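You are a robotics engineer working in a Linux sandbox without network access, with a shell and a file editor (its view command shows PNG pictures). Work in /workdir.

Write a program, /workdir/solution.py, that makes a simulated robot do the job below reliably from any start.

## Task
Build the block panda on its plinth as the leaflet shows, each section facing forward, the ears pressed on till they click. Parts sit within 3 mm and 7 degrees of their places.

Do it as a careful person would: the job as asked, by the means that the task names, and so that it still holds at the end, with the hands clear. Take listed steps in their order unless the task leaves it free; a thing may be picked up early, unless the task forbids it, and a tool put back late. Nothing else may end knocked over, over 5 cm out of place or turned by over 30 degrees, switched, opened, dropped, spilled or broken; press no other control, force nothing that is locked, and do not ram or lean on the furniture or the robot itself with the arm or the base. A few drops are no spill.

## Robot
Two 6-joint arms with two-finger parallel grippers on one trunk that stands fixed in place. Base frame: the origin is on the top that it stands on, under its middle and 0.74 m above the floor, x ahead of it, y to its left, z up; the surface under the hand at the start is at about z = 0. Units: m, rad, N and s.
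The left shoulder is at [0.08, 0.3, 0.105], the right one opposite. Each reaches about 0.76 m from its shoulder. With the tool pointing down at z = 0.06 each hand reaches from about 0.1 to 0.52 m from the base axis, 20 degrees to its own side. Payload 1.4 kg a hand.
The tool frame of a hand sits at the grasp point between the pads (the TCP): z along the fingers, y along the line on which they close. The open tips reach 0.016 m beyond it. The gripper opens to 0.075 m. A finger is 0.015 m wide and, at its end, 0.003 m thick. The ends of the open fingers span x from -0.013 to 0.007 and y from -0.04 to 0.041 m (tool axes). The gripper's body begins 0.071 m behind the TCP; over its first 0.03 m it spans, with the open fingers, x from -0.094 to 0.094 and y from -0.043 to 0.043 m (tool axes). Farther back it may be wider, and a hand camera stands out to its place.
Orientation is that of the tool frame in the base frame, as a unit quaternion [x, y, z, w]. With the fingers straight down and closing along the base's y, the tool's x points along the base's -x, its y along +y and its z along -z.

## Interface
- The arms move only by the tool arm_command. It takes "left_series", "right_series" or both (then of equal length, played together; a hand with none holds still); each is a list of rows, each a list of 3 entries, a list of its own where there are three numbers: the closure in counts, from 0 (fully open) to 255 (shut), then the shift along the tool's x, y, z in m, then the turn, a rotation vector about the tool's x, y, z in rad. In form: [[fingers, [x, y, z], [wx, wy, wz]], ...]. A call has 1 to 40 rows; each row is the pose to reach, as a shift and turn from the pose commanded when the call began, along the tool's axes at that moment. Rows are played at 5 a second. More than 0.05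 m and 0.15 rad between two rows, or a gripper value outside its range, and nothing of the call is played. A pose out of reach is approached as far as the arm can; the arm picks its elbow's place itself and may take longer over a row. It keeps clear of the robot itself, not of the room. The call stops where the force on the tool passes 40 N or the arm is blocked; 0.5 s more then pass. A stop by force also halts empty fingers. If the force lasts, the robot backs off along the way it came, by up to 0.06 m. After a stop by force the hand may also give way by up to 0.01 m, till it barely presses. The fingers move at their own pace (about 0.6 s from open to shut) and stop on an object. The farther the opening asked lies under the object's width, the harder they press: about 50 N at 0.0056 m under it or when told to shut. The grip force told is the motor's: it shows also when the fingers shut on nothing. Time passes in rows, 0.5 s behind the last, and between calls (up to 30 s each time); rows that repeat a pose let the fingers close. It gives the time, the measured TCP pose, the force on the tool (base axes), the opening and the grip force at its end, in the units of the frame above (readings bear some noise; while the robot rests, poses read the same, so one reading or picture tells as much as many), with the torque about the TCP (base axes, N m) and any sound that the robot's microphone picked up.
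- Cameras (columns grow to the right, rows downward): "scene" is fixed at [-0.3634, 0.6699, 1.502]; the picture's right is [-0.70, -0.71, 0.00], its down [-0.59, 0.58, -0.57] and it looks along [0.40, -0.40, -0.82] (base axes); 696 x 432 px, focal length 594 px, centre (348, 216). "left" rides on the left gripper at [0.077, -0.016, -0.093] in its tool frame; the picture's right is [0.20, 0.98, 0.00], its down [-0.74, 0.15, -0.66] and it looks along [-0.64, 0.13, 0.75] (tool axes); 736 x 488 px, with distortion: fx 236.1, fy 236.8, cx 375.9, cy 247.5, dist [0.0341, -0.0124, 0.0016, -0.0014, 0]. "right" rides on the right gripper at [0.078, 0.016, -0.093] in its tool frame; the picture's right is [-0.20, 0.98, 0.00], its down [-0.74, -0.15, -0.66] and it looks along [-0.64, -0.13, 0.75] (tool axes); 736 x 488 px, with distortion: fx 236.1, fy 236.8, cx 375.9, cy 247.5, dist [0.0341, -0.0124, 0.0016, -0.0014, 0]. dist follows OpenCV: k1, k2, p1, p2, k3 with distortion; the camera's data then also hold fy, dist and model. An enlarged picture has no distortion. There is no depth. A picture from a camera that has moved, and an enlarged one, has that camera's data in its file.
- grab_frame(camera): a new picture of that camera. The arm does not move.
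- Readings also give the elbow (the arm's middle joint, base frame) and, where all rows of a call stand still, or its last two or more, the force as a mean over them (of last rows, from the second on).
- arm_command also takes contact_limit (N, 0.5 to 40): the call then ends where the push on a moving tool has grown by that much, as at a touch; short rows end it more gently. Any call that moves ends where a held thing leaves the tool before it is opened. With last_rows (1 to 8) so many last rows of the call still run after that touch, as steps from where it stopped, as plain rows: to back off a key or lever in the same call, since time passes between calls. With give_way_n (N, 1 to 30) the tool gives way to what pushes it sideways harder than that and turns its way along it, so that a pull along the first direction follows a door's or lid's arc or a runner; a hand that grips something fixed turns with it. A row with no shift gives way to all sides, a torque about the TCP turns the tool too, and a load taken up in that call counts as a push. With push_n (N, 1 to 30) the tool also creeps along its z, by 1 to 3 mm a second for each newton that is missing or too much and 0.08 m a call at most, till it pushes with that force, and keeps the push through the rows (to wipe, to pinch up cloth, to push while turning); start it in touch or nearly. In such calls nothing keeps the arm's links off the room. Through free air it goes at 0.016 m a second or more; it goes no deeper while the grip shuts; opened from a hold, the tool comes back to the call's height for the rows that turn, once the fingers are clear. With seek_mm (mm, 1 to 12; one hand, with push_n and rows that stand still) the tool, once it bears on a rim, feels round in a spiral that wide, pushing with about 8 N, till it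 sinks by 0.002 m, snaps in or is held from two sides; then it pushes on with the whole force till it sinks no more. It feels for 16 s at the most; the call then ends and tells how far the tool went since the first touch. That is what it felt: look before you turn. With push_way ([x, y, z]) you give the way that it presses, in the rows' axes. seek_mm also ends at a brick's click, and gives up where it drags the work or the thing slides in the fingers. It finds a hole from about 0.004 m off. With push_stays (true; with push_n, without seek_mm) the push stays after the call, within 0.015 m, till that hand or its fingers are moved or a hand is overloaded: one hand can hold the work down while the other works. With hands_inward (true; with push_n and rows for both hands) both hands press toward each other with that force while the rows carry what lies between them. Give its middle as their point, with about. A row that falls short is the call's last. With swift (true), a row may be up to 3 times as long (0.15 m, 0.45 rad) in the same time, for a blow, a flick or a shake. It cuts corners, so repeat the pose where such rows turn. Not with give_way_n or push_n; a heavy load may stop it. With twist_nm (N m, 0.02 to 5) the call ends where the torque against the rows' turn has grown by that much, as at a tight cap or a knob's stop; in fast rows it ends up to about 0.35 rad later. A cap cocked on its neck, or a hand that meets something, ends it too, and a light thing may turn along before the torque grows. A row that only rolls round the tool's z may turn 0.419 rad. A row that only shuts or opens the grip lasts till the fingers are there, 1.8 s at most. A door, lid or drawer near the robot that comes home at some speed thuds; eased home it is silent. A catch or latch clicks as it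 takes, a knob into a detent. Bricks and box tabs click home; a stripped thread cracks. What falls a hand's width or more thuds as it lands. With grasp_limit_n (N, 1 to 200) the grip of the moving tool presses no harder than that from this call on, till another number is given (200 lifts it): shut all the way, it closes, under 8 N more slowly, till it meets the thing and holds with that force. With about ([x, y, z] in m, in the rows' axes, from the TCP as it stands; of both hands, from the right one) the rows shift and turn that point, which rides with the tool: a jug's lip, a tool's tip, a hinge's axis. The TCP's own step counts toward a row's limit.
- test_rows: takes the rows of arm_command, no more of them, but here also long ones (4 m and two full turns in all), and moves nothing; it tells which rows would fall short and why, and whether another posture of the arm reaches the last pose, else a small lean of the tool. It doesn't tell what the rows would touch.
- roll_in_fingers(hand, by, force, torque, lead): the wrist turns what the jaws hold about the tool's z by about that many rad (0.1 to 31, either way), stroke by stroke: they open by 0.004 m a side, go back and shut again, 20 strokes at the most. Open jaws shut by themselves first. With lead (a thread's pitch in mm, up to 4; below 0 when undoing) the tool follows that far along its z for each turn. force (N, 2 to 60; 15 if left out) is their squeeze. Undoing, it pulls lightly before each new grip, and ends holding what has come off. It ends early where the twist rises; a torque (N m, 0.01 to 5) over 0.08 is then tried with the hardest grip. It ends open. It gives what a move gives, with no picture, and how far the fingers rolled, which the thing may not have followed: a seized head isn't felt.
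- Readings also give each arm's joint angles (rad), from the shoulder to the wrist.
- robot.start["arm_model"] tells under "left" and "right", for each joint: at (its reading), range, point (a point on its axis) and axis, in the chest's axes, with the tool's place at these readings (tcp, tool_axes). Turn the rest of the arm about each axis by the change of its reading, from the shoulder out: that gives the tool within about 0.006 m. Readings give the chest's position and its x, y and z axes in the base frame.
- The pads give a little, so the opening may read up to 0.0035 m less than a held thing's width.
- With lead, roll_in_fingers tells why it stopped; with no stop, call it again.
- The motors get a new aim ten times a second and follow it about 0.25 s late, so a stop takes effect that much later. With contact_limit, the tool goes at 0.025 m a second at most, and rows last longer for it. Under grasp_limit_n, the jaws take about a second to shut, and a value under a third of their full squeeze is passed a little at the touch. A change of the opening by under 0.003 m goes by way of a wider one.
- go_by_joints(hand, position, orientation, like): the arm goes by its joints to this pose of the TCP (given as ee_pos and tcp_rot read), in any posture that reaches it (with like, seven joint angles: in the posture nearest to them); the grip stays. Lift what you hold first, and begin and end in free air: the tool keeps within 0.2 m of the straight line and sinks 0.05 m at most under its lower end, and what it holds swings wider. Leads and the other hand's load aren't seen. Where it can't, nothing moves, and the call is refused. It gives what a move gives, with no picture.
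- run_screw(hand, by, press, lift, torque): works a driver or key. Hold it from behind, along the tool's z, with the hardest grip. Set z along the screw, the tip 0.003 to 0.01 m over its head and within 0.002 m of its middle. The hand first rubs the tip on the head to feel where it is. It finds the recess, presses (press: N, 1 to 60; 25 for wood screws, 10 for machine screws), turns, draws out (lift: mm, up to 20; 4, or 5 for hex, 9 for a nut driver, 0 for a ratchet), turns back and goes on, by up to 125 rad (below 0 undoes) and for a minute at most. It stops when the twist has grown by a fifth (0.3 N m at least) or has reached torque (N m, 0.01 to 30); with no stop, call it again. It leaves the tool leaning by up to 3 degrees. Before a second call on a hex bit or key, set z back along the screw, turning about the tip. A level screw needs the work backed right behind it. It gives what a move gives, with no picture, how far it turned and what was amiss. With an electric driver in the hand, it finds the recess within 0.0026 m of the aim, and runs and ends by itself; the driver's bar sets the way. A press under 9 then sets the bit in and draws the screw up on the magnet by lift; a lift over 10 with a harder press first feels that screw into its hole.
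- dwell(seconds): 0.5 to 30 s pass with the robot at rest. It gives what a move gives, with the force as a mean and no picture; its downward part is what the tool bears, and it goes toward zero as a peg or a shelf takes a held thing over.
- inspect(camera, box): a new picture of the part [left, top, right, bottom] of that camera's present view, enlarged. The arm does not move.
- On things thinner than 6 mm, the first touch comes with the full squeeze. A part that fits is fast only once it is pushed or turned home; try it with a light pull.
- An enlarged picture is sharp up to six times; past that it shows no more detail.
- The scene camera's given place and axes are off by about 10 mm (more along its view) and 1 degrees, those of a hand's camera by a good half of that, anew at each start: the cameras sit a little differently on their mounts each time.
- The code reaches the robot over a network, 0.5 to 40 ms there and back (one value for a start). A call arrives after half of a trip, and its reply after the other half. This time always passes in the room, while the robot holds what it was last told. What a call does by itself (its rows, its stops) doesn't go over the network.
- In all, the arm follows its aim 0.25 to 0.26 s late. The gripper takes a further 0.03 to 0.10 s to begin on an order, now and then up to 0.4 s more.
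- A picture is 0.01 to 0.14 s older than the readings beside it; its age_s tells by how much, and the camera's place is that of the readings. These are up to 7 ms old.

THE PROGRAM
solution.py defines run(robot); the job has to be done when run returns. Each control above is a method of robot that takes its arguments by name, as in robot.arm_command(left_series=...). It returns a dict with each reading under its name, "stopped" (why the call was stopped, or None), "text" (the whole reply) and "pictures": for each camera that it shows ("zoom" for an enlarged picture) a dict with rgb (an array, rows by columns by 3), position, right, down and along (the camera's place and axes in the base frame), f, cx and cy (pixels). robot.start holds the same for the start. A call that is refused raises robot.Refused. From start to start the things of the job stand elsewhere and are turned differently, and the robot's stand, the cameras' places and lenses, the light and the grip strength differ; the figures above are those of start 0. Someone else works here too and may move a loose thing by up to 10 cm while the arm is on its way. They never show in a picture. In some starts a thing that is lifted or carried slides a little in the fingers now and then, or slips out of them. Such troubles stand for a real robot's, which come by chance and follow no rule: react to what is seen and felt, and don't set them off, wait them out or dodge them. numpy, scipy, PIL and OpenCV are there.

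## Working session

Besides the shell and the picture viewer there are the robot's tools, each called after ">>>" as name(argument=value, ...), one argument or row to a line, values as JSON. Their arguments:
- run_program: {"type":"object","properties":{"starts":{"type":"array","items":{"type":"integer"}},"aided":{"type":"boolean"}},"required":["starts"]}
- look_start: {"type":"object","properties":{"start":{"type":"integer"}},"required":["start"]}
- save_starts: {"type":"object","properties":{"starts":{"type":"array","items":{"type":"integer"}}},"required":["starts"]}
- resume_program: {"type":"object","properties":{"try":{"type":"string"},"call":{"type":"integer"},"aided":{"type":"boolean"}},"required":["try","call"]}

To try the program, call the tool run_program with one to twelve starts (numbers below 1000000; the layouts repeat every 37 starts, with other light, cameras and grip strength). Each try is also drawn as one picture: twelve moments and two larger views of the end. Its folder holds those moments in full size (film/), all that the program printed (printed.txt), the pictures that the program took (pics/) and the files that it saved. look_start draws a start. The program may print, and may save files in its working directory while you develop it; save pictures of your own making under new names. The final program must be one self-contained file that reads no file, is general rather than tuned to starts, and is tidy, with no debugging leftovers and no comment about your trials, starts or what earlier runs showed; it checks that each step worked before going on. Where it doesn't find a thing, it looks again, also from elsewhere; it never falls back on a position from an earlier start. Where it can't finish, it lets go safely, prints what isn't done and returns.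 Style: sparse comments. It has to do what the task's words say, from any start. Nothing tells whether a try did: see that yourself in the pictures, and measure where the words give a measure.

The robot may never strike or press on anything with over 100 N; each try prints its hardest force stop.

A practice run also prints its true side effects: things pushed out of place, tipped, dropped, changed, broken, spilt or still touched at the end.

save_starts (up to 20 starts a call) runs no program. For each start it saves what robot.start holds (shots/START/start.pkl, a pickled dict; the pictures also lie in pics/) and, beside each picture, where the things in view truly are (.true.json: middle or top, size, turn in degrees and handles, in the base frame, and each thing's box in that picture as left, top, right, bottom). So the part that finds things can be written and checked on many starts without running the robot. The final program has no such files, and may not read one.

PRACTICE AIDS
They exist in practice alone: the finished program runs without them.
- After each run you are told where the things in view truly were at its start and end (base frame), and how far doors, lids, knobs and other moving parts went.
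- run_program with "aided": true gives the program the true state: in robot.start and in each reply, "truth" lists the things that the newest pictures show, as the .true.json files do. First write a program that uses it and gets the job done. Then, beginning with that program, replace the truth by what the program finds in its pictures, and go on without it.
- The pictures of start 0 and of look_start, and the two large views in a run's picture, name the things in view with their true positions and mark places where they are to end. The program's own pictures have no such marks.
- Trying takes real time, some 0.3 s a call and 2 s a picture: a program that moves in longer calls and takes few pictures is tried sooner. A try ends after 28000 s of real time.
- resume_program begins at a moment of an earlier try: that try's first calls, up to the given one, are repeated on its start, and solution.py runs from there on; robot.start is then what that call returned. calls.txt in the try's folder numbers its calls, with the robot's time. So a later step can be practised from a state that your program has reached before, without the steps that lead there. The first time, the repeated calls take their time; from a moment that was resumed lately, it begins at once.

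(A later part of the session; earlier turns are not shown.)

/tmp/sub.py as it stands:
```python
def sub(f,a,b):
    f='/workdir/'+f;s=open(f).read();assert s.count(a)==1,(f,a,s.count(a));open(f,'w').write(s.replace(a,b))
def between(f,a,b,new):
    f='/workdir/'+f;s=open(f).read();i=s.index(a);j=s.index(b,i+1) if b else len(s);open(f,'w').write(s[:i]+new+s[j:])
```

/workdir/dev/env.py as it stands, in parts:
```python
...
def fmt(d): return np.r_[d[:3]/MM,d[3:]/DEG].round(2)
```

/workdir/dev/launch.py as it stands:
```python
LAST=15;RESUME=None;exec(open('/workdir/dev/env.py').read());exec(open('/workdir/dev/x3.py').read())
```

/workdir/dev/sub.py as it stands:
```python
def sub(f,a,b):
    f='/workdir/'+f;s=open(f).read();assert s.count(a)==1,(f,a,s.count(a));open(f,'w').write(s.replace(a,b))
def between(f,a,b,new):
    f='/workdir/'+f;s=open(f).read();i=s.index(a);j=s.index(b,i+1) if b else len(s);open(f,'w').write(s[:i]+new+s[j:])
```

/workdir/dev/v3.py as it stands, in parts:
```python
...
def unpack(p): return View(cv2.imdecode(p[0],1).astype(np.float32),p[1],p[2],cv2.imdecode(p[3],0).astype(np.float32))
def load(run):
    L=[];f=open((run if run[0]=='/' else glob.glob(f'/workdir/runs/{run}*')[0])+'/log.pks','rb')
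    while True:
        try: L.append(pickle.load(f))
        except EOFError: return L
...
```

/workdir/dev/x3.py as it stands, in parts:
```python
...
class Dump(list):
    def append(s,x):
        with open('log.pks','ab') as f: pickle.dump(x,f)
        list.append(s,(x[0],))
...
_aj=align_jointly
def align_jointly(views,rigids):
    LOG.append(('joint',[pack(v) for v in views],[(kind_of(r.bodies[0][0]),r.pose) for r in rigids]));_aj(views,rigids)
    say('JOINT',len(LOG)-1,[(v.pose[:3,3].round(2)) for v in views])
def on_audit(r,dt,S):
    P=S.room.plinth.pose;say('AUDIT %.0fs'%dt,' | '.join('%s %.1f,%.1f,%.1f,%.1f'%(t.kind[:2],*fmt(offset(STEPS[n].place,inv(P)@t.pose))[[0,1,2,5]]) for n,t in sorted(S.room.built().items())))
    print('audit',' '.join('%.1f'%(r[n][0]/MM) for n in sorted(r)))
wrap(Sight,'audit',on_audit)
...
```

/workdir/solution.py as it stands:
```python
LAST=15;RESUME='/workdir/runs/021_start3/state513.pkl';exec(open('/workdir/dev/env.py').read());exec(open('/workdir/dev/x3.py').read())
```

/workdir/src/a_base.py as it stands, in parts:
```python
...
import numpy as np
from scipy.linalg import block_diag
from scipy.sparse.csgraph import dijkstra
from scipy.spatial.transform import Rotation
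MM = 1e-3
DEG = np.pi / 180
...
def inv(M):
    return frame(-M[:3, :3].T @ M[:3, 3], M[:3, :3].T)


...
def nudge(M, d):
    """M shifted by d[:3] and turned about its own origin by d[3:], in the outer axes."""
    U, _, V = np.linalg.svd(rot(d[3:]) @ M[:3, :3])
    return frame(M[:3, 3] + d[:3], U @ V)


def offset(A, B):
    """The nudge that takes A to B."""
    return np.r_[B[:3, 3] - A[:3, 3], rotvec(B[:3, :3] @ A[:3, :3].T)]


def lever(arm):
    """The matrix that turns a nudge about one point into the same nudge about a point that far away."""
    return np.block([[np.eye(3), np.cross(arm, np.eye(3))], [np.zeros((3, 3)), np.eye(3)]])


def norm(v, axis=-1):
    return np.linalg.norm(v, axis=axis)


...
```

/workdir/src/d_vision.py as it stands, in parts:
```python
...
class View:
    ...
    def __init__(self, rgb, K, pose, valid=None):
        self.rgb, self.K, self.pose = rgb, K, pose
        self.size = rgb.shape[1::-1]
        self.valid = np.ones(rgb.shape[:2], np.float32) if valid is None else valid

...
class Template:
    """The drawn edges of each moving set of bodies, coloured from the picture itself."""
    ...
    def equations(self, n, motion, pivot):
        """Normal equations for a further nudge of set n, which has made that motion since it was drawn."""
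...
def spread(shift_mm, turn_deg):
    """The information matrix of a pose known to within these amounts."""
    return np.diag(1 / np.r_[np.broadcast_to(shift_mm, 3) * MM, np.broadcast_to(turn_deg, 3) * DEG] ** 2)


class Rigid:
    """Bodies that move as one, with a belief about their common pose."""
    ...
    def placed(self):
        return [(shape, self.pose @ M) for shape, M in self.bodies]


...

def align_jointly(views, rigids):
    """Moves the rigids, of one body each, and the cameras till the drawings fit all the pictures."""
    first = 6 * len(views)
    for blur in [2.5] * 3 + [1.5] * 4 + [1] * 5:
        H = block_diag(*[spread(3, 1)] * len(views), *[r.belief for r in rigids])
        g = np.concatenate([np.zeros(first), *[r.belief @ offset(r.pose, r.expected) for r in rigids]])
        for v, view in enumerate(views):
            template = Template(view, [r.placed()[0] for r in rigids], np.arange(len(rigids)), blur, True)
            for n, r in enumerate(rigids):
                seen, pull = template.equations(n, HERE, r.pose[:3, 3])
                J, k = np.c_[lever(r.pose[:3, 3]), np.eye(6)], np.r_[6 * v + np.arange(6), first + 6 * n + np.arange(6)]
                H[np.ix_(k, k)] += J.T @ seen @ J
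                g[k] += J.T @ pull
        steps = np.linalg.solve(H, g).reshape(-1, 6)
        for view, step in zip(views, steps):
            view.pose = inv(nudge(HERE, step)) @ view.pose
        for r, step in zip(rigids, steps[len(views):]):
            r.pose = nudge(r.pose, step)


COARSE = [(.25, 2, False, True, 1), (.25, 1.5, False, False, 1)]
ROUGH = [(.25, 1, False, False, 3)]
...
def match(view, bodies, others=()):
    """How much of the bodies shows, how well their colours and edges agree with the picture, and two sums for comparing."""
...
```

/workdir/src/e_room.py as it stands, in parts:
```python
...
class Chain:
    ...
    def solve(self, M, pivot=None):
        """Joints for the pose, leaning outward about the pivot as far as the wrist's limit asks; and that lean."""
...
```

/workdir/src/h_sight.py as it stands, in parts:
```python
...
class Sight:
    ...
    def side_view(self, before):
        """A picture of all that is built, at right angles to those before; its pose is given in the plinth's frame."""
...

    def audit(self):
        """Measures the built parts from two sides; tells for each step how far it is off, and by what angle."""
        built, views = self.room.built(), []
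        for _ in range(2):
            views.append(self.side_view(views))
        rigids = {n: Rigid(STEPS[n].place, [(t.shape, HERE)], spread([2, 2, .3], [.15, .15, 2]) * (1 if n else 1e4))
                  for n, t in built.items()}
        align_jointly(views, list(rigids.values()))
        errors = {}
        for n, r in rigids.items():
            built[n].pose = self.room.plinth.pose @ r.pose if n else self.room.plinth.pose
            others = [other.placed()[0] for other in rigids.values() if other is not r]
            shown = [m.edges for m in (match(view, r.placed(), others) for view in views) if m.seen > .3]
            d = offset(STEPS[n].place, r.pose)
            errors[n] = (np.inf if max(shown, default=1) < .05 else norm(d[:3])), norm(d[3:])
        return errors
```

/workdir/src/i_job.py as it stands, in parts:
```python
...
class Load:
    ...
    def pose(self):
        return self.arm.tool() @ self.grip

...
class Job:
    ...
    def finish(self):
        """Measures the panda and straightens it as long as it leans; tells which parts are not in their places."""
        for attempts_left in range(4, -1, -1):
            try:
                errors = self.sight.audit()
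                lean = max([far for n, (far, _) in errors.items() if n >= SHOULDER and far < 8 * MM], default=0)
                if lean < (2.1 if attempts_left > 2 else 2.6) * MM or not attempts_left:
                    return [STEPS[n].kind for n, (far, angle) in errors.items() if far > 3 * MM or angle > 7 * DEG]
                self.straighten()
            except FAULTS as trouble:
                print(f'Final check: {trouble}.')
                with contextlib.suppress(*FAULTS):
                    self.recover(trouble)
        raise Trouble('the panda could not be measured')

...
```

View /workdir/m.png

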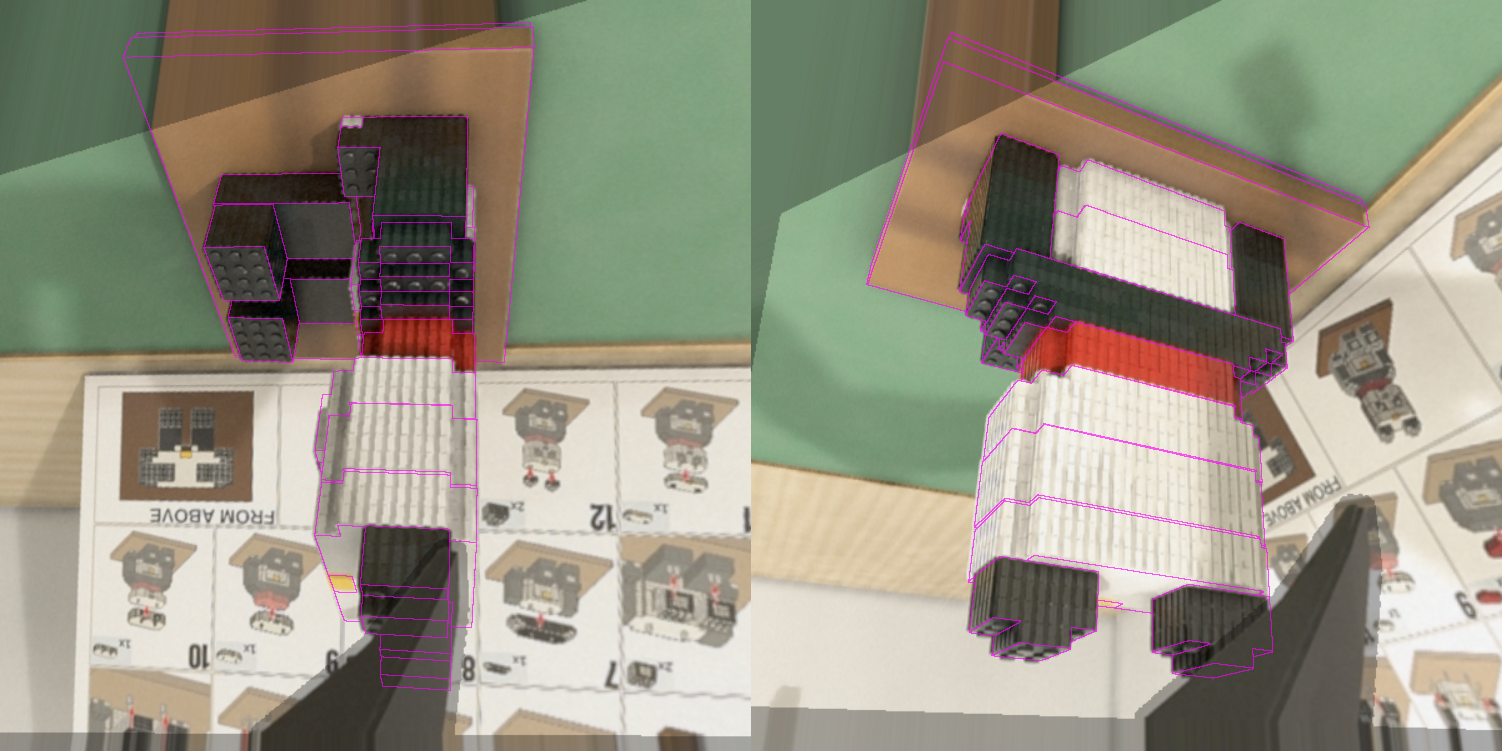

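```bash
cd /workdir; python - <<'EOF'
exec(open('/workdir/dev/sub.py').read())
between('src/d_vision.py','def align_jointly(','COARSE = [','''def align_jointly(views, rigids, bases):
    """Moves the cameras and the rigids, of one body each, till the drawings fit all the pictures.
    A rigid's belief is about its pose on its base; one that has no base stays where it is."""
    size = 6 * (len(rigids) + len(views))
    columns = np.arange(size).reshape(-1, 6)
    for blur in [2.5] * 3 + [1.5] * 4 + [1] * 5:
        H, g = np.diag(np.full(size, 1e3)), np.zeros(size)

        def add(a, b, J, weight, pull):
            k = np.r_[columns[a], columns[b]]
            H[np.ix_(k, k)] += J.T @ weight @ J
            g[k] += J.T @ pull

        for n, (r, b) in enumerate(zip(rigids, bases)):
            if b is None:
                H[columns[n], columns[n]] += 1e14
            else:
                base = rigids[b]
                way = offset(r.pose, base.pose @ inv(base.expected) @ r.expected)
                add(n, b, np.c_[np.eye(6), -lever(r.pose[:3, 3] - base.pose[:3, 3])], r.belief, r.belief @ way)
        for v, view in enumerate(views, len(rigids)):
            template = Template(view, [r.placed()[0] for r in rigids], range(len(rigids)), blur, True)
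            for n, r in enumerate(rigids):
                seen, pull = template.equations(n, HERE, r.pose[:3, 3])
                add(n, v, np.c_[np.eye(6), lever(r.pose[:3, 3])], seen * TRUST, pull * TRUST)
        steps = np.linalg.solve(H, g).reshape(-1, 6)
        for r, step in zip(rigids, steps):
            r.pose = nudge(r.pose, step)
        for view, step in zip(views, steps[len(rigids):]):
            view.pose = inv(nudge(HERE, step)) @ view.pose


TRUST = .25
''')
sub('src/a_base.py',"from scipy.linalg import block_diag\n","")
between('src/h_sight.py','    def audit(self):',None,'''    def audit(self):
        """Measures the whole panda from two sides; tells for each step how far it is off, and by what angle."""
        built, views = self.room.built(), []
        for _ in range(2):
            views.append(self.side_view(views))
        rigids = [Rigid(step.place, [(SHAPES[step.kind], HERE)], spread([.7, .7, .15], [.1, .1, 1])) for step in STEPS]
        align_jointly(views, rigids, [step.base for step in STEPS])
        plinth, errors = self.room.plinth.pose, []
        for n, r in enumerate(rigids):
            built[n].pose = plinth @ r.pose
            others = [other.placed()[0] for other in rigids if other is not r]
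            shown = [m.edges for m in (match(view, r.placed(), others) for view in views) if m.seen > .3]
            d = offset(r.expected, r.pose)
            errors.append((np.inf if max(shown, default=1) < .05 else norm(d[:3]), norm(d[3:])))
        return errors
''')
sub('src/i_job.py',"lean = max([far for n, (far, _) in errors.items() if n >= SHOULDER and far < 8 * MM], default=0)","lean = max([far for far, _ in errors[SHOULDER:] if far < 8 * MM], default=0)")
sub('src/i_job.py',"return [STEPS[n].kind for n, (far, angle) in errors.items() if far > 3 * MM or angle > 7 * DEG]","return [step.kind for step, (far, angle) in zip(STEPS, errors) if far > 3 * MM or angle > 7 * DEG]")
sub('dev/x3.py',"def align_jointly(views,rigids):","def align_jointly(views,rigids,b):")
sub('dev/x3.py',"_aj(views,rigids)","_aj(views,rigids,b)")
sub('dev/x3.py',"'%.1f'%(r[n][0]/MM) for n in sorted(r)","'%.1f'%(x[0]/MM) for x in r")
EOF
cat > dev/t22.py <<'EOF'
exec(open('/workdir/dev/v3.py').read())
L=load(sys.argv[1]);ims=[]
for l in [l for l in L if l[0]=='joint']:
  for TRUST,ks in [(1,(0,1)),(.25,(0,1)),(.06,(0,1)),(.25,(0,)),(.25,(1,))] if sys.argv[2:] else [(TRUST,(0,1))]:
    views=[unpack(l[1][k]) for k in ks]
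    rigids=[Rigid(s.place,[(SHAPES[s.kind],HERE)],spread([.7,.7,.15],[.1,.1,1])) for s in STEPS]
    align_jointly(views,rigids,[s.base for s in STEPS])
    print(TRUST,ks,' '.join('%s %.1f,%.1f,%.0f'%(s.kind[:2],*fmt(offset(r.expected,r.pose))[[0,1,5]]) for s,r in zip(STEPS[1:],rigids[1:])))
    if TRUST==.25 and len(ks)==2: print('   edges',[[round(m.edges,2) for m in (match(v,r.placed(),[o.placed()[0] for o in rigids if o is not r]) for v in views) if m.seen>.3] for r in rigids])
EOF
python dev/t22.py 022 1 | sed 's/np.float32//g;s/[()]//g' | head -14
```

```text
1 0, 1 hi 1.0,-0.7,1 be 1.1,-0.5,1 ar 0.2,-0.3,1 ar 0.0,-0.5,-0 le 1.2,0.3,1 le 0.3,0.2,-0 fo 1.9,0.8,1 fo -0.4,0.0,-0 sh 1.7,-0.4,1 sc 2.8,0.7,1 sn 2.0,1.0,1 ey 3.5,1.7,1 he 3.6,2.1,1 ea 2.3,1.2,1 ea 2.3,2.7,1
0.25 0, 1 hi 0.4,-0.4,0 be 0.8,-0.5,1 ar -0.2,-0.3,1 ar -0.1,-0.3,0 le 0.9,0.3,1 le 0.1,0.1,-0 fo 1.6,0.8,1 fo -0.5,0.1,-0 sh 1.4,-0.3,1 sc 2.3,0.7,1 sn 2.7,1.4,1 ey 3.0,1.9,1 he 3.1,2.3,1 ea 1.9,1.3,1 ea 2.0,2.8,1
   edges [[0.32], [0.28], [0.33], [0.42, 0.5], [0.32], [0.44], [0.51], [0.41, 0.47], [0.57], [0.33, 0.34], [0.28], [0.28, 0.32], [0.37, 0.34], [0.31, 0.36], [0.38, 0.47], [0.42, 0.42]]
0.06 0, 1 hi 0.3,-0.3,0 be 0.7,-0.4,0 ar -0.3,-0.2,0 ar -0.0,-0.1,-0 le 0.5,0.2,0 le -0.2,0.0,-0 fo 0.9,0.6,0 fo -0.6,-0.0,-0 sh 1.1,-0.3,1 sc 1.6,0.3,1 sn 1.7,0.8,1 ey 1.9,1.3,1 he 2.1,1.6,1 ea 2.0,1.0,1 ea 2.1,2.5,1
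0.25 0, hi 0.5,0.1,1 be 0.9,-0.0,1 ar 0.3,0.1,0 ar 0.1,-0.1,0 le 0.8,0.3,1 le 0.0,0.2,-0 fo 1.4,0.8,1 fo -0.5,0.2,-0 sh 1.2,0.1,2 sc 1.8,0.8,2 sn 1.7,1.4,2 ey 1.8,1.8,2 he 1.9,2.0,1 ea 1.9,1.3,1 ea 1.8,2.8,2
0.25 1, hi 0.3,-0.8,0 be 0.5,-0.7,0 ar -0.3,-0.5,-0 ar -0.1,-0.3,-0 le 0.1,0.2,0 le -0.0,-0.0,-0 fo 0.6,0.6,0 fo -0.0,-0.0,-0 sh 0.9,-0.3,1 sc 1.6,0.6,0 sn 2.1,1.5,1 ey 2.4,2.1,1 he 2.6,2.4,1 ea 1.9,1.2,1 ea 2.1,2.2,0
1 0, 1 hi 0.7,-1.1,-0 be 1.0,-0.7,-0 ar 0.6,-0.0,-0 ar -0.2,-1.0,-0 le 0.9,0.2,0 le 0.3,0.1,-1 fo 1.3,0.9,1 fo -0.3,-0.2,-1 sh 0.6,-0.4,1 sc 0.5,0.5,1 sn -0.2,0.7,0 ey -0.5,1.1,0 he -0.3,1.1,0 ea -0.3,1.0,-0 ea -0.6,1.4,-0
0.25 0, 1 hi 0.4,-0.8,-0 be 0.9,-0.7,-0 ar 0.5,-0.1,-0 ar -0.3,-0.7,0 le 0.7,0.3,0 le 0.1,0.1,-0 fo 1.2,0.9,1 fo -0.4,-0.1,-1 sh 0.6,-0.5,0 sc 0.3,0.4,1 sn -0.3,0.7,0 ey -0.6,1.0,0 he -0.4,1.0,0 ea -0.4,0.9,-0 ea -0.5,1.1,-0
   edges [[0.34, 0.37], [0.27], [0.28], [0.38, 0.28], [0.33], [0.43], [0.49], [0.49], [0.42], [0.36, 0.33], [0.34], [0.35, 0.29], [0.39, 0.24], [0.38, 0.33], [0.53, 0.48], [0.45]]
0.06 0, 1 hi 0.1,-0.3,0 be 0.3,-0.4,0 ar 0.2,-0.0,-0 ar -0.2,-0.3,0 le 0.4,0.3,0 le -0.1,-0.1,-0 fo 0.8,0.7,0 fo -0.3,-0.1,-0 sh 0.2,-0.3,1 sc 0.1,0.2,1 sn -0.5,0.5,0 ey -0.8,0.7,0 he -0.7,0.7,0 ea -0.6,0.7,-0 ea -0.6,0.8,-0
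0.25 0, hi 0.2,0.1,0 be 0.4,-0.2,1 ar 0.3,0.1,-0 ar -0.0,-0.0,-0 le 0.6,0.3,0 le -0.1,0.1,-0 fo 1.1,0.9,1 fo -0.5,-0.0,-1 sh 0.5,0.1,1 sc 0.6,0.5,1 sn 0.1,0.8,1 ey 0.0,1.0,0 he 0.1,1.1,0 ea 0.2,1.1,0 ea 0.0,1.2,0
0.25 1, hi 0.4,-1.1,0 be 0.7,-1.0,0 ar 0.3,-0.3,-0 ar -0.4,-0.8,0 le 0.5,0.3,0 le 0.0,-0.0,-0 fo 1.0,0.6,0 fo 0.0,-0.0,-0 sh 0.3,-0.7,1 sc -0.1,0.2,1 sn -0.9,0.7,0 ey -1.2,0.8,0 he -1.0,0.6,0 ea -1.0,0.7,-0 ea -0.9,0.7,-0
```

```bash
cd /workdir; python - <<'EOF'
exec(open('/workdir/dev/sub.py').read())
sub('src/d_vision.py',"seen * TRUST, pull * TRUST)","seen / 10, pull / 10)")
sub('src/d_vision.py',"TRUST = .25\n","")
EOF
cp dev/launch.py solution.py; cat solution.py
(timeout 560 python dev/t12.py 3 0 1 2 3 4 5 6 7 8 9 > /tmp/o1 2>&1 &) ; timeout 560 python dev/t12.py 4 10 11 12 13 14 15 16 17 18 19 > /tmp/o2 2>&1; sleep 10; cat /tmp/o1 /tmp/o2 | cut -c1-200 | head -24
```

```text
LAST=15;RESUME=None;exec(open('/workdir/dev/env.py').read());exec(open('/workdir/dev/x3.py').read())
 0 r23 r22 r23 l23 r23 l23l23 l23 (scarf)r23r22r23 l22 r22 l23 r21r23 r22 r22 l23 9.2
 1 l23 r23 r13 r23 r23 r23 r33 r22 l23 l23r23 l23r22 r23 r22r22 r23 r23 10.5
 2 l23 l23 l23 r23 r23 l23 l23 r23 l22 r22 l22l22 **r22r23 r22 l23 r23 7.0
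 3 l23 l23 l23 r23l23 l23 l23 l23 none l12 l23 l13 l22 l23 l23 l22l23 7.0
 4 l23 r23 l23 r23r23 r23 r23 l23 r33 l22 r22 r22 r23r23 r23 r23 r23 7.2
 5 r23 r23 r24 r33 r23 r22 **r22r23 none l22 r22 r23 r23 r23 r23 l23r23 7.9
 6 r23 r23 l23 r23 l23 r23 l23 none l23 **r23r22 l23r23 r23 r23 r23 r23 7.4
 7 l23 l22 l23 l23 l23 l21l23 l23 l23 l12 l22 l12 l22 *l22r22 l33 l23l22 10.5
 8 r23 r23 l23 r23r23 r22 l23 r23 l23 l22 r22 r23 r23 r23 l23 none 6.2
 9 r23 **r23r13 l23 r23 l23 ***r23r23 r23 r23 l22 r22 l22 r23 r22r23 l22 r23 9.5
10 l23 l23 l22 l23 l23 l23l23 l23 l22 l13 l22 **l13l13 *r23l23 r23l23 l22 l23 12.3
11 **l23l23 r23l23 l33 r23 l23 l23l23 l23 r23 l23 l22 l22 r23 r23l22 l22 r23l23 16.1
12 l23 l23 l23 r23 l23 l23 l23 l23 l22 l22 l23 l23 l22 l23 l23 4.3
13 l23 l23 l23 l13l13 l23 l23l23 l23 none l12 *r21l23 l13l23 l23 r22l23 l22l23 l21l23 19.7
14 l23 r23 l23 r23 r22 l22l23 l23 none l22 r23l22 **l22l23 r22r22 r22r23 l33 l23 12.1
15 l23 r23 r22r22 none l23 r23 l23 l23 l23 r22 l23 r23 r22r23 r22 *l23l23 9.4
16 l23 **r23l23 l23 l23 l23 l23l23 l23 l23 l12 none l12 l23 l23 l32 l13 8.5
17 l23 r23 r23 l22 r23 l24 r23 r23 l22 r23 l22l22 r23 r23 r32 l23 6.1
18 l23 r23 l23 l23 l23 r23 l23 r23 l23 l23 l23 r23 l23 l22 l23 4.5
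19 r23 r23 l23 r23 l23 l23 l23 r22 l22 r23 l23r23 r23 r23 r23 r22 5.6
```

>>> run_program(
  starts=[5,8,4,7,12,16],
  aided=true,
)

```text
start 5: the program ran to its end; ended at 1050 s after 775 calls; force stops 0; side effects: none; picture: runs/023_start5/film.png
truly, at the start (base frame, m): weighted plinth middle [0.365, -0.095, 0.022], turned -90.0 degrees; hip section middle [0.392, 0.109, 0.026], turned 77.0 degrees; belly section middle [0.231, -0.115, 0.029], turned -48.0 degrees; panda arm middle [0.095, 0.18, 0.027], turned -98.0 degrees; panda leg middle [0.315, 0.051, 0.023], turned 59.0 degrees; panda arm middle [0.471, -0.24, 0.036], turned -90.0 degrees; panda leg middle [0.402, -0.253, 0.023], turned -52.0 degrees; panda foot middle [0.596, -0.33, 0.012], turned -4.0 degrees; shoulder section middle [0.453, 0.195, 0.026], turned -90.0 degrees; panda scarf middle [0.264, -0.258, 0.023], turned 102.0 degrees; snout section middle [0.281, 0.198, 0.026], turned -110.0 degrees; eye section middle [0.466, -0.37, 0.026], turned 94.0 degrees; head top middle [0.27, -0.418, 0.023], turned -5.0 degrees; panda ear middle [0.526, 0.255, 0.012], turned -114.0 degrees; panda ear middle [0.133, -0.122, 0.012], turned -33.0 degrees; green project board middle [0.345, -0.095, 0.007], turned -90.0 degrees
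truly, at the end (base frame, m): weighted plinth middle [0.365, -0.095, 0.022], turned -90.0 degrees; hip section middle [0.401, -0.094, 0.042], turned 89.0 degrees; belly section middle [0.397, -0.094, 0.069], turned -91.0 degrees; panda arm middle [0.393, -0.149, 0.052], turned -91.0 degrees; panda leg middle [0.342, -0.118, 0.039], turned -90.0 degrees; panda foot middle [0.327, -0.071, 0.055], turned -90.0 degrees; panda arm middle [0.393, -0.04, 0.052], turned -90.0 degrees; panda leg middle [0.343, -0.071, 0.039], turned -91.0 degrees; panda foot middle [0.326, -0.118, 0.055], turned -91.0 degrees; shoulder section middle [0.4, -0.094, 0.096], turned -91.0 degrees; panda scarf middle [0.396, -0.093, 0.117], turned -91.0 degrees; snout section middle [0.392, -0.093, 0.138], turned -90.0 degrees; eye section middle [0.396, -0.094, 0.162], turned -90.0 degrees; head top middle [0.396, -0.093, 0.183], turned -90.0 degrees; panda ear middle [0.4, -0.125, 0.199], turned -90.0 degrees; panda ear middle [0.4, -0.061, 0.199], turned -90.0 degrees
n 16 max err [11.3 18.   1.9  0.5  1.   2.6] bad [('foot', 'foot', [0.59, -0.35, 0.01], [-7.0, -20.0, 0.0, -0.0, 0.0, -2.0]), ('foot', 'ear', [0.6, 0.19, 0.01], [69.0, -66.0, -0.0, 0.0, 0.0, -9.0])]
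survey views 27 real 381
Step 3: a part has been moved.
Step 3: a part has been moved.
Step 13: the head is not where it was.
audit 0.0 0.3 0.7 0.7 0.3 0.8 0.2 1.4 0.3 1.1 1.7 1.9 2.1 2.1 2.0 2.4
audit 0.0 0.3 0.7 0.5 0.4 0.6 0.2 1.2 0.2 1.1 1.7 1.4 1.1 1.4 1.4 1.7
The panda is built.
real 1917 calls 774
hip 1.0/1 (1.0/1) bel 0.9/1 (0.1/0) arm 0.5/0 (0.5/0) arm 1.1/1 (1.1/1) leg 1.3/1 (1.3/1) leg 0.2/0 (0.2/0) foo 1.4/0 (0.6/1) foo 0.5/1 (0.5/1) sho 1.4/1 (1.0/0) sca 2.2/1 (0.9/0) sno 2.2/0 (0.0/1) eye 1.4/0 (1.0/0) hea 2.2/0 (1.0/0) ear 2.3/0 (0.5/0) ear 2.3/0 (0.5/0)

start 8: the program ran to its end; ended at 535 s after 222 calls; force stops 0; side effects: none; picture: runs/023_start8/film.png
truly, at the start (base frame, m): weighted plinth middle [0.365, -0.045, 0.022], turned -90.0 degrees; hip section middle [0.212, 0.04, 0.026], turned 94.0 degrees; belly section middle [0.441, -0.204, 0.029], turned -130.0 degrees; panda arm middle [0.134, 0.203, 0.012], turned 39.0 degrees; panda leg middle [0.406, 0.092, 0.023], turned -89.0 degrees; panda foot middle [0.102, 0.136, 0.012], turned -110.0 degrees; panda arm middle [0.31, 0.091, 0.036], turned -140.0 degrees; panda leg middle [0.221, -0.046, 0.023], turned 40.0 degrees; panda foot middle [0.153, 0.095, 0.012], turned -19.0 degrees; shoulder section middle [0.459, 0.206, 0.026], turned 112.0 degrees; panda scarf middle [0.258, -0.258, 0.023], turned -180.0 degrees; snout section middle [0.321, 0.289, 0.026], turned -127.0 degrees; eye section middle [0.459, -0.337, 0.026], turned 100.0 degrees; head top middle [0.34, -0.306, 0.023], turned -90.0 degrees; panda ear middle [0.251, -0.122, 0.021], turned -60.0 degrees; green project board middle [0.345, -0.045, 0.007], turned -90.0 degrees
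truly, at the end (base frame, m): weighted plinth middle [0.365, -0.045, 0.022], turned -90.0 degrees; hip section middle [0.234, 0.012, 0.025], turned 104.0 degrees; belly section middle [0.441, -0.204, 0.029], turned -130.0 degrees; panda arm middle [0.134, 0.203, 0.012], turned 39.0 degrees; panda leg middle [0.406, 0.092, 0.023], turned -89.0 degrees; panda foot middle [0.102, 0.136, 0.012], turned -110.0 degrees; panda arm middle [0.31, 0.091, 0.036], turned -140.0 degrees; panda leg middle [0.221, -0.046, 0.023], turned 40.0 degrees; panda foot middle [0.153, 0.095, 0.012], turned -19.0 degrees; shoulder section middle [0.459, 0.206, 0.026], turned 112.0 degrees; panda scarf middle [0.258, -0.258, 0.023], turned -180.0 degrees; snout section middle [0.321, 0.289, 0.026], turned -127.0 degrees; eye section middle [0.459, -0.337, 0.026], turned 100.0 degrees; head top middle [0.34, -0.306, 0.023], turned -90.0 degrees; panda ear middle [0.232, 0.244, 0.021], turned -106.0 degrees; panda ear middle [0.251, -0.122, 0.021], turned -60.0 degrees
n 16 max err [4.3 6.  2.3 0.3 1.2 0.9] bad [('ear', 'snout', [0.23, 0.24, 0.02], [-92.0, -47.0, -0.0, -1.0, -0.0, -160.0]), ('arm', 'arm', [0.14, 0.2, 0.01], [26.0, 9.0, 28.0, -100.0, -62.0, 122.0])]
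survey views 18 real 272
Step 1: the right arm was stopped on its way.
Step 1: there is no way to take the hip.
Step 1: there is no way to take the hip.
Step 1: there is no way to take the hip.
Step 1: there is no way to take the hip.
Step 1: there is no way to take the hip.
Step 1: there is no way to take the hip.
Step 1: there is no way to take the hip.
Step 1: there is no way to take the hip.
Step 1: there is no way to take the hip.
Step 1: there is no way to take the hip.
Step 1: there is no way to take the hip.
Step 1: there is no way to take the hip.
Step 1: there is no way to take the hip.
Step 1: there is no way to take the hip.
Step 1: there is no way to take the hip.
Step 1: there is no way to take the hip.
Step 1: there is no way to take the hip.
Not done, because there is no way to take the hip. Not put on: hip, belly, arm, arm, leg, leg, foot, foot, shoulder, scarf, snout, eyes, head, ear, ear.
real 934 calls 221
hip 177.3/14 (177.3/14) bel 171.9/40 (304.0/54) arm 117.1/50 (117.1/50) arm 208.9/50 (208.9/50) leg 131.5/1 (131.5/1) leg 173.3/1 (173.3/1) foo 213.2/71 (238.6/70) foo 241.8/71 (238.6/70) sho 267.0/22 (413.9/62) sca 276.4/90 (509.9/112) sno 357.5/37 (548.9/53) eye 328.0/170 (638.4/133) hea 311.4/0 (125.3/170) ear 257.4/30 (179.2/30) ear 237.5/30 (235.9/30)

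start 4: the program ran to its end; ended at 887 s after 449 calls; force stops 0; side effects: none; picture: runs/023_start4/film.png
truly, at the start (base frame, m): weighted plinth middle [0.365, -0.045, 0.022], turned -90.0 degrees; hip section middle [0.264, 0.141, 0.026], turned -178.0 degrees; belly section middle [0.453, -0.209, 0.029], turned 125.0 degrees; panda arm middle [0.142, -0.002, 0.027], turned -130.0 degrees; panda leg middle [0.408, 0.106, 0.023], turned -21.0 degrees; panda foot middle [0.402, 0.188, 0.021], turned 69.0 degrees; panda arm middle [0.631, -0.313, 0.027], turned 60.0 degrees; panda leg middle [0.325, -0.269, 0.023], turned -64.0 degrees; panda foot middle [0.168, -0.269, 0.012], turned 107.0 degrees; shoulder section middle [0.411, 0.263, 0.026], turned -157.0 degrees; panda scarf middle [0.245, -0.36, 0.023], turned -90.0 degrees; snout section middle [0.284, 0.253, 0.026], turned -94.0 degrees; eye section middle [0.443, -0.332, 0.026], turned -13.0 degrees; head top middle [0.345, -0.36, 0.023], turned -90.0 degrees; panda ear middle [0.234, -0.016, 0.021], turned 39.0 degrees; panda ear middle [0.115, -0.15, 0.012], turned 89.0 degrees
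truly, at the end (base frame, m): weighted plinth middle [0.365, -0.045, 0.022], turned -90.0 degrees; hip section middle [0.401, -0.045, 0.042], turned 90.0 degrees; belly section middle [0.397, -0.045, 0.069], turned -90.0 degrees; panda arm middle [0.393, 0.01, 0.052], turned -90.0 degrees; panda leg middle [0.342, -0.069, 0.039], turned -90.0 degrees; panda foot middle [0.326, -0.022, 0.055], turned -91.0 degrees; panda arm middle [0.393, -0.1, 0.052], turned -90.0 degrees; panda leg middle [0.342, -0.022, 0.039], turned -90.0 degrees; panda foot middle [0.326, -0.069, 0.055], turned -89.0 degrees; shoulder section middle [0.401, -0.045, 0.096], turned 90.0 degrees; panda scarf middle [0.397, -0.045, 0.117], turned -90.0 degrees; snout section middle [0.392, -0.044, 0.138], turned -90.0 degrees; eye section middle [0.396, -0.044, 0.162], turned -90.0 degrees; head top middle [0.396, -0.045, 0.183], turned -91.0 degrees; panda ear middle [0.4, -0.013, 0.199], turned 89.0 degrees; panda ear middle [0.399, -0.077, 0.199], turned 90.0 degrees
n 16 max err [3.8 5.9 2.9 0.4 0.8 0.8] bad []
survey views 32 real 380
Step 4: the arm is not where it was.
audit 0.0 0.1 0.4 0.1 0.6 0.3 0.1 0.6 0.4 0.5 0.8 1.1 1.2 1.3 0.7 1.5
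The panda is built.
real 1507 calls 448
hip 0.0/0 (0.0/0) bel 0.0/0 (0.0/0) arm 0.5/0 (0.5/0) arm 0.5/0 (0.5/0) leg 0.2/0 (0.2/0) leg 0.8/0 (0.8/0) foo 0.5/1 (0.5/1) foo 0.9/1 (0.5/1) sho 0.0/0 (0.0/0) sca 0.0/0 (0.0/0) sno 1.4/0 (1.4/0) eye 1.4/0 (0.0/0) hea 1.0/1 (1.0/1) ear 1.1/1 (0.8/0) ear 2.1/0 (0.7/1)

start 7: the program ran to its end; ended at 801 s after 437 calls; force stops 0; side effects: none; picture: runs/023_start7/film.png
truly, at the start (base frame, m): weighted plinth middle [0.32, 0.226, 0.022], turned 87.0 degrees; hip section middle [0.088, 0.477, 0.017], turned -72.0 degrees; belly section middle [0.422, 0.065, 0.029], turned -136.0 degrees; panda arm middle [0.315, 0.38, 0.036], turned -90.0 degrees; panda leg middle [0.402, 0.4, 0.023], turned -100.0 degrees; panda foot middle [0.21, 0.429, 0.021], turned 121.0 degrees; panda arm middle [0.455, 0.168, 0.036], turned -94.0 degrees; panda leg middle [0.328, 0.001, 0.023], turned -56.0 degrees; panda foot middle [0.439, 0.262, 0.021], turned 87.0 degrees; shoulder section middle [0.449, 0.53, 0.026], turned 89.0 degrees; panda scarf middle [0.232, -0.121, 0.023], turned -62.0 degrees; snout section middle [0.356, 0.528, 0.026], turned -37.0 degrees; eye section middle [0.448, -0.094, 0.026], turned 138.0 degrees; head top middle [0.345, -0.11, 0.023], turned -90.0 degrees; panda ear middle [0.558, 0.458, 0.012], turned 156.0 degrees; panda ear middle [0.123, 0.088, 0.012], turned 39.0 degrees
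truly, at the end (base frame, m): weighted plinth middle [0.32, 0.226, 0.022], turned 87.0 degrees; hip section middle [0.284, 0.228, 0.042], turned 87.0 degrees; belly section middle [0.289, 0.227, 0.069], turned 86.0 degrees; panda arm middle [0.289, 0.173, 0.052], turned 87.0 degrees; panda leg middle [0.344, 0.247, 0.039], turned 87.0 degrees; panda foot middle [0.36, 0.247, 0.055], turned 87.0 degrees; panda arm middle [0.296, 0.282, 0.052], turned 87.0 degrees; panda leg middle [0.342, 0.201, 0.039], turned 87.0 degrees; panda foot middle [0.358, 0.2, 0.055], turned 87.0 degrees; shoulder section middle [0.285, 0.227, 0.096], turned -93.0 degrees; panda scarf middle [0.289, 0.226, 0.117], turned 87.0 degrees; snout section middle [0.292, 0.226, 0.138], turned 87.0 degrees; eye section middle [0.288, 0.227, 0.162], turned 87.0 degrees; head top middle [0.288, 0.226, 0.183], turned 87.0 degrees; panda ear middle [0.286, 0.259, 0.199], turned 87.0 degrees; panda ear middle [0.283, 0.195, 0.199], turned 88.0 degrees
n 16 max err [17.5 18.8  1.   0.2  0.3  3.2] bad [('eyes', 'eyes', [0.45, -0.07, 0.02], [4.0, 21.0, -2.0, -0.0, 0.0, 3.0]), ('hip', 'hip', [0.07, 0.48, 0.01], [-21.0, 2.0, -0.0, 0.0, 0.0, 3.0]), ('ear', 'ear', [0.54, 0.49, 0.01], [-20.0, 28.0, -0.0, 0.0, 0.0, 3.0]), ('leg', 'leg', [0.38, 0.42, 0.02], [-18.0, 18.0, -0.0, 0.0, 0.0, 3.0]), ('arm', 'arm', [0.3, 0.39, 0.04], [-15.0, 13.0, -0.0, 0.0, -0.0, 4.0]), ('shoulder', 'shoulder', [0.42, 0.55, 0.02], [-25.0, 21.0, 1.0, -0.0, 0.0, 3.0]), ('snout', 'snout', [0.33, 0.55, 0.02], [-26.0, 17.0, -0.0, 0.0, -0.0, 3.0]), ('foot', 'foot', [0.43, 0.28, 0.02], [-9.0, 22.0, 0.0, -0.0, 0.0, 3.0])]
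survey views 22 real 278
Step 12: a part has been moved.
audit 0.0 0.8 1.2 0.9 0.3 0.5 0.1 0.7 0.3 1.2 1.4 0.9 0.9 1.0 1.3 0.9
The panda is built.
real 1426 calls 436
hip 0.1/0 (0.1/0) bel 1.1/1 (1.2/1) arm 0.7/0 (0.7/0) arm 1.3/0 (1.3/0) leg 0.7/0 (0.7/0) leg 1.0/0 (1.0/0) foo 1.0/0 (0.5/0) foo 0.5/0 (1.0/0) sho 1.3/0 (0.3/1) sca 1.9/0 (0.8/0) sno 1.5/0 (1.0/0) eye 0.7/0 (0.8/0) hea 1.7/0 (1.0/0) ear 1.2/1 (1.1/1) ear 1.0/0 (1.0/0)

start 12: the program ran to its end; ended at 873 s after 420 calls; force stops 0; side effects: none; picture: runs/023_start12/film.png
truly, at the start (base frame, m): weighted plinth middle [0.323, 0.138, 0.022], turned -90.0 degrees; hip section middle [0.23, 0.362, 0.026], turned -97.0 degrees; belly section middle [0.396, -0.038, 0.029], turned -90.0 degrees; panda arm middle [0.367, 0.286, 0.036], turned 25.0 degrees; panda leg middle [0.186, 0.091, 0.023], turned -172.0 degrees; panda foot middle [0.298, 0.297, 0.021], turned -173.0 degrees; panda arm middle [0.324, -0.012, 0.036], turned -180.0 degrees; panda leg middle [0.206, -0.061, 0.023], turned -90.0 degrees; panda foot middle [0.438, 0.208, 0.021], turned 52.0 degrees; shoulder section middle [0.427, 0.438, 0.026], turned -97.0 degrees; panda scarf middle [0.173, -0.21, 0.023], turned -72.0 degrees; snout section middle [-0.002, 0.5, 0.017], turned -136.0 degrees; eye section middle [0.404, -0.136, 0.026], turned 9.0 degrees; head top middle [0.3, -0.177, 0.023], turned -90.0 degrees; panda ear middle [0.338, 0.424, 0.021], turned 60.0 degrees; panda ear middle [0.202, -0.007, 0.021], turned 141.0 degrees
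truly, at the end (base frame, m): weighted plinth middle [0.323, 0.138, 0.022], turned -90.0 degrees; hip section middle [0.359, 0.137, 0.042], turned 90.0 degrees; belly section middle [0.355, 0.136, 0.069], turned -90.0 degrees; panda arm middle [0.351, 0.192, 0.052], turned -90.0 degrees; panda leg middle [0.301, 0.161, 0.039], turned -90.0 degrees; panda foot middle [0.285, 0.162, 0.055], turned -90.0 degrees; panda arm middle [0.35, 0.082, 0.052], turned -90.0 degrees; panda leg middle [0.299, 0.114, 0.039], turned -90.0 degrees; panda foot middle [0.283, 0.114, 0.055], turned -90.0 degrees; shoulder section middle [0.36, 0.136, 0.096], turned 90.0 degrees; panda scarf middle [0.356, 0.136, 0.117], turned -90.0 degrees; snout section middle [0.352, 0.137, 0.138], turned -90.0 degrees; eye section middle [0.355, 0.137, 0.162], turned -90.0 degrees; head top middle [0.355, 0.137, 0.183], turned -90.0 degrees; panda ear middle [0.359, 0.105, 0.199], turned -90.0 degrees; panda ear middle [0.36, 0.169, 0.199], turned -90.0 degrees
n 16 max err [17.1  8.   3.9  0.7  1.   2. ] bad []
survey views 24 real 317
Step 4: a part has been moved.
Step 5: a part has been moved.
Step 11: the left arm was stopped on its way.
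audit 0.0 0.6 1.2 0.6 0.2 0.9 0.5 1.1 1.0 1.7 2.2 2.9 3.2 3.7 4.2 3.3
audit 0.0 0.7 1.1 0.7 0.3 0.9 0.4 1.3 0.9 1.5 1.2 1.2 0.7 0.6 0.6 0.7
The panda is built.
real 1516 calls 419
hip 1.0/0 (1.0/0) bel 2.0/0 (1.0/0) arm 1.1/0 (1.1/0) arm 1.5/0 (1.5/0) leg 1.0/0 (1.0/0) leg 1.3/0 (1.3/0) foo 1.4/0 (1.1/0) foo 1.4/0 (0.5/0) sho 2.2/0 (1.0/0) sca 2.2/0 (0.0/0) sno 1.4/0 (1.0/0) eye 1.0/0 (1.0/0) hea 1.0/0 (0.0/0) ear 1.5/0 (1.1/0) ear 1.1/0 (0.5/0)

start 16: the program ran to its end; ended at 875 s after 442 calls; force stops 0; side effects: none; picture: runs/023_start16/film.png
truly, at the start (base frame, m): weighted plinth middle [0.365, 0.205, 0.022], turned -90.0 degrees; hip section middle [0.251, 0.444, 0.026], turned 99.0 degrees; belly section middle [0.548, -0.068, 0.02], turned 109.0 degrees; panda arm middle [0.12, 0.51, 0.027], turned -64.0 degrees; panda leg middle [0.416, 0.383, 0.023], turned -138.0 degrees; panda foot middle [0.313, 0.338, 0.021], turned -124.0 degrees; panda arm middle [0.22, 0.15, 0.036], turned -81.0 degrees; panda leg middle [0.399, 0.057, 0.023], turned 89.0 degrees; panda foot middle [0.135, 0.211, 0.012], turned 178.0 degrees; shoulder section middle [0.426, 0.499, 0.026], turned 92.0 degrees; snout section middle [0.333, 0.555, 0.026], turned -157.0 degrees; eye section middle [0.445, -0.11, 0.026], turned -90.0 degrees; head top middle [0.4, -0.009, 0.023], turned -13.0 degrees; panda ear middle [0.204, 0.62, 0.012], turned -162.0 degrees; panda ear middle [0.334, 0.058, 0.021], turned 40.0 degrees; green project board middle [0.345, 0.205, 0.007], turned -90.0 degrees
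truly, at the end (base frame, m): weighted plinth middle [0.365, 0.205, 0.022], turned -90.0 degrees; hip section middle [0.401, 0.204, 0.042], turned -90.0 degrees; belly section middle [0.397, 0.204, 0.069], turned -90.0 degrees; panda arm middle [0.393, 0.15, 0.052], turned -90.0 degrees; panda leg middle [0.342, 0.228, 0.039], turned -90.0 degrees; panda foot middle [0.325, 0.229, 0.055], turned -90.0 degrees; panda arm middle [0.393, 0.259, 0.052], turned -90.0 degrees; panda leg middle [0.342, 0.181, 0.039], turned -90.0 degrees; panda foot middle [0.326, 0.181, 0.055], turned -90.0 degrees; shoulder section middle [0.401, 0.204, 0.096], turned -90.0 degrees; panda scarf middle [0.397, 0.204, 0.117], turned -90.0 degrees; snout section middle [0.393, 0.205, 0.138], turned -89.0 degrees; eye section middle [0.396, 0.205, 0.162], turned -89.0 degrees; head top middle [0.396, 0.206, 0.183], turned -89.0 degrees; panda ear middle [0.399, 0.238, 0.199], turned 91.0 degrees; panda ear middle [0.4, 0.174, 0.199], turned 91.0 degrees
n 16 max err [10.1  2.7  1.6  0.4  0.6  0.9] bad [('scarf', 'head', [0.26, -0.12, 0.02], [-133.0, -109.0, -0.0, -0.0, 0.0, -73.0])]
survey views 34 real 352
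Step 2: the left arm was stopped on its way.
audit 0.0 0.3 0.3 0.1 0.5 0.4 0.3 0.7 0.6 0.4 0.1 0.4 0.9 1.4 2.0 1.3
The panda is built.
real 1517 calls 441
hip 1.0/0 (1.0/0) bel 1.0/0 (0.0/0) arm 1.1/0 (1.1/0) arm 0.5/0 (0.5/0) leg 0.2/0 (0.2/0) leg 0.8/0 (0.8/0) foo 1.4/0 (1.5/0) foo 0.9/0 (0.5/0) sho 1.0/0 (0.0/0) sca 1.0/0 (0.0/0) sno 0.1/1 (1.1/1) eye 1.0/1 (1.0/0) hea 1.4/1 (1.0/0) ear 2.3/1 (0.7/0) ear 1.5/1 (0.8/0)
```

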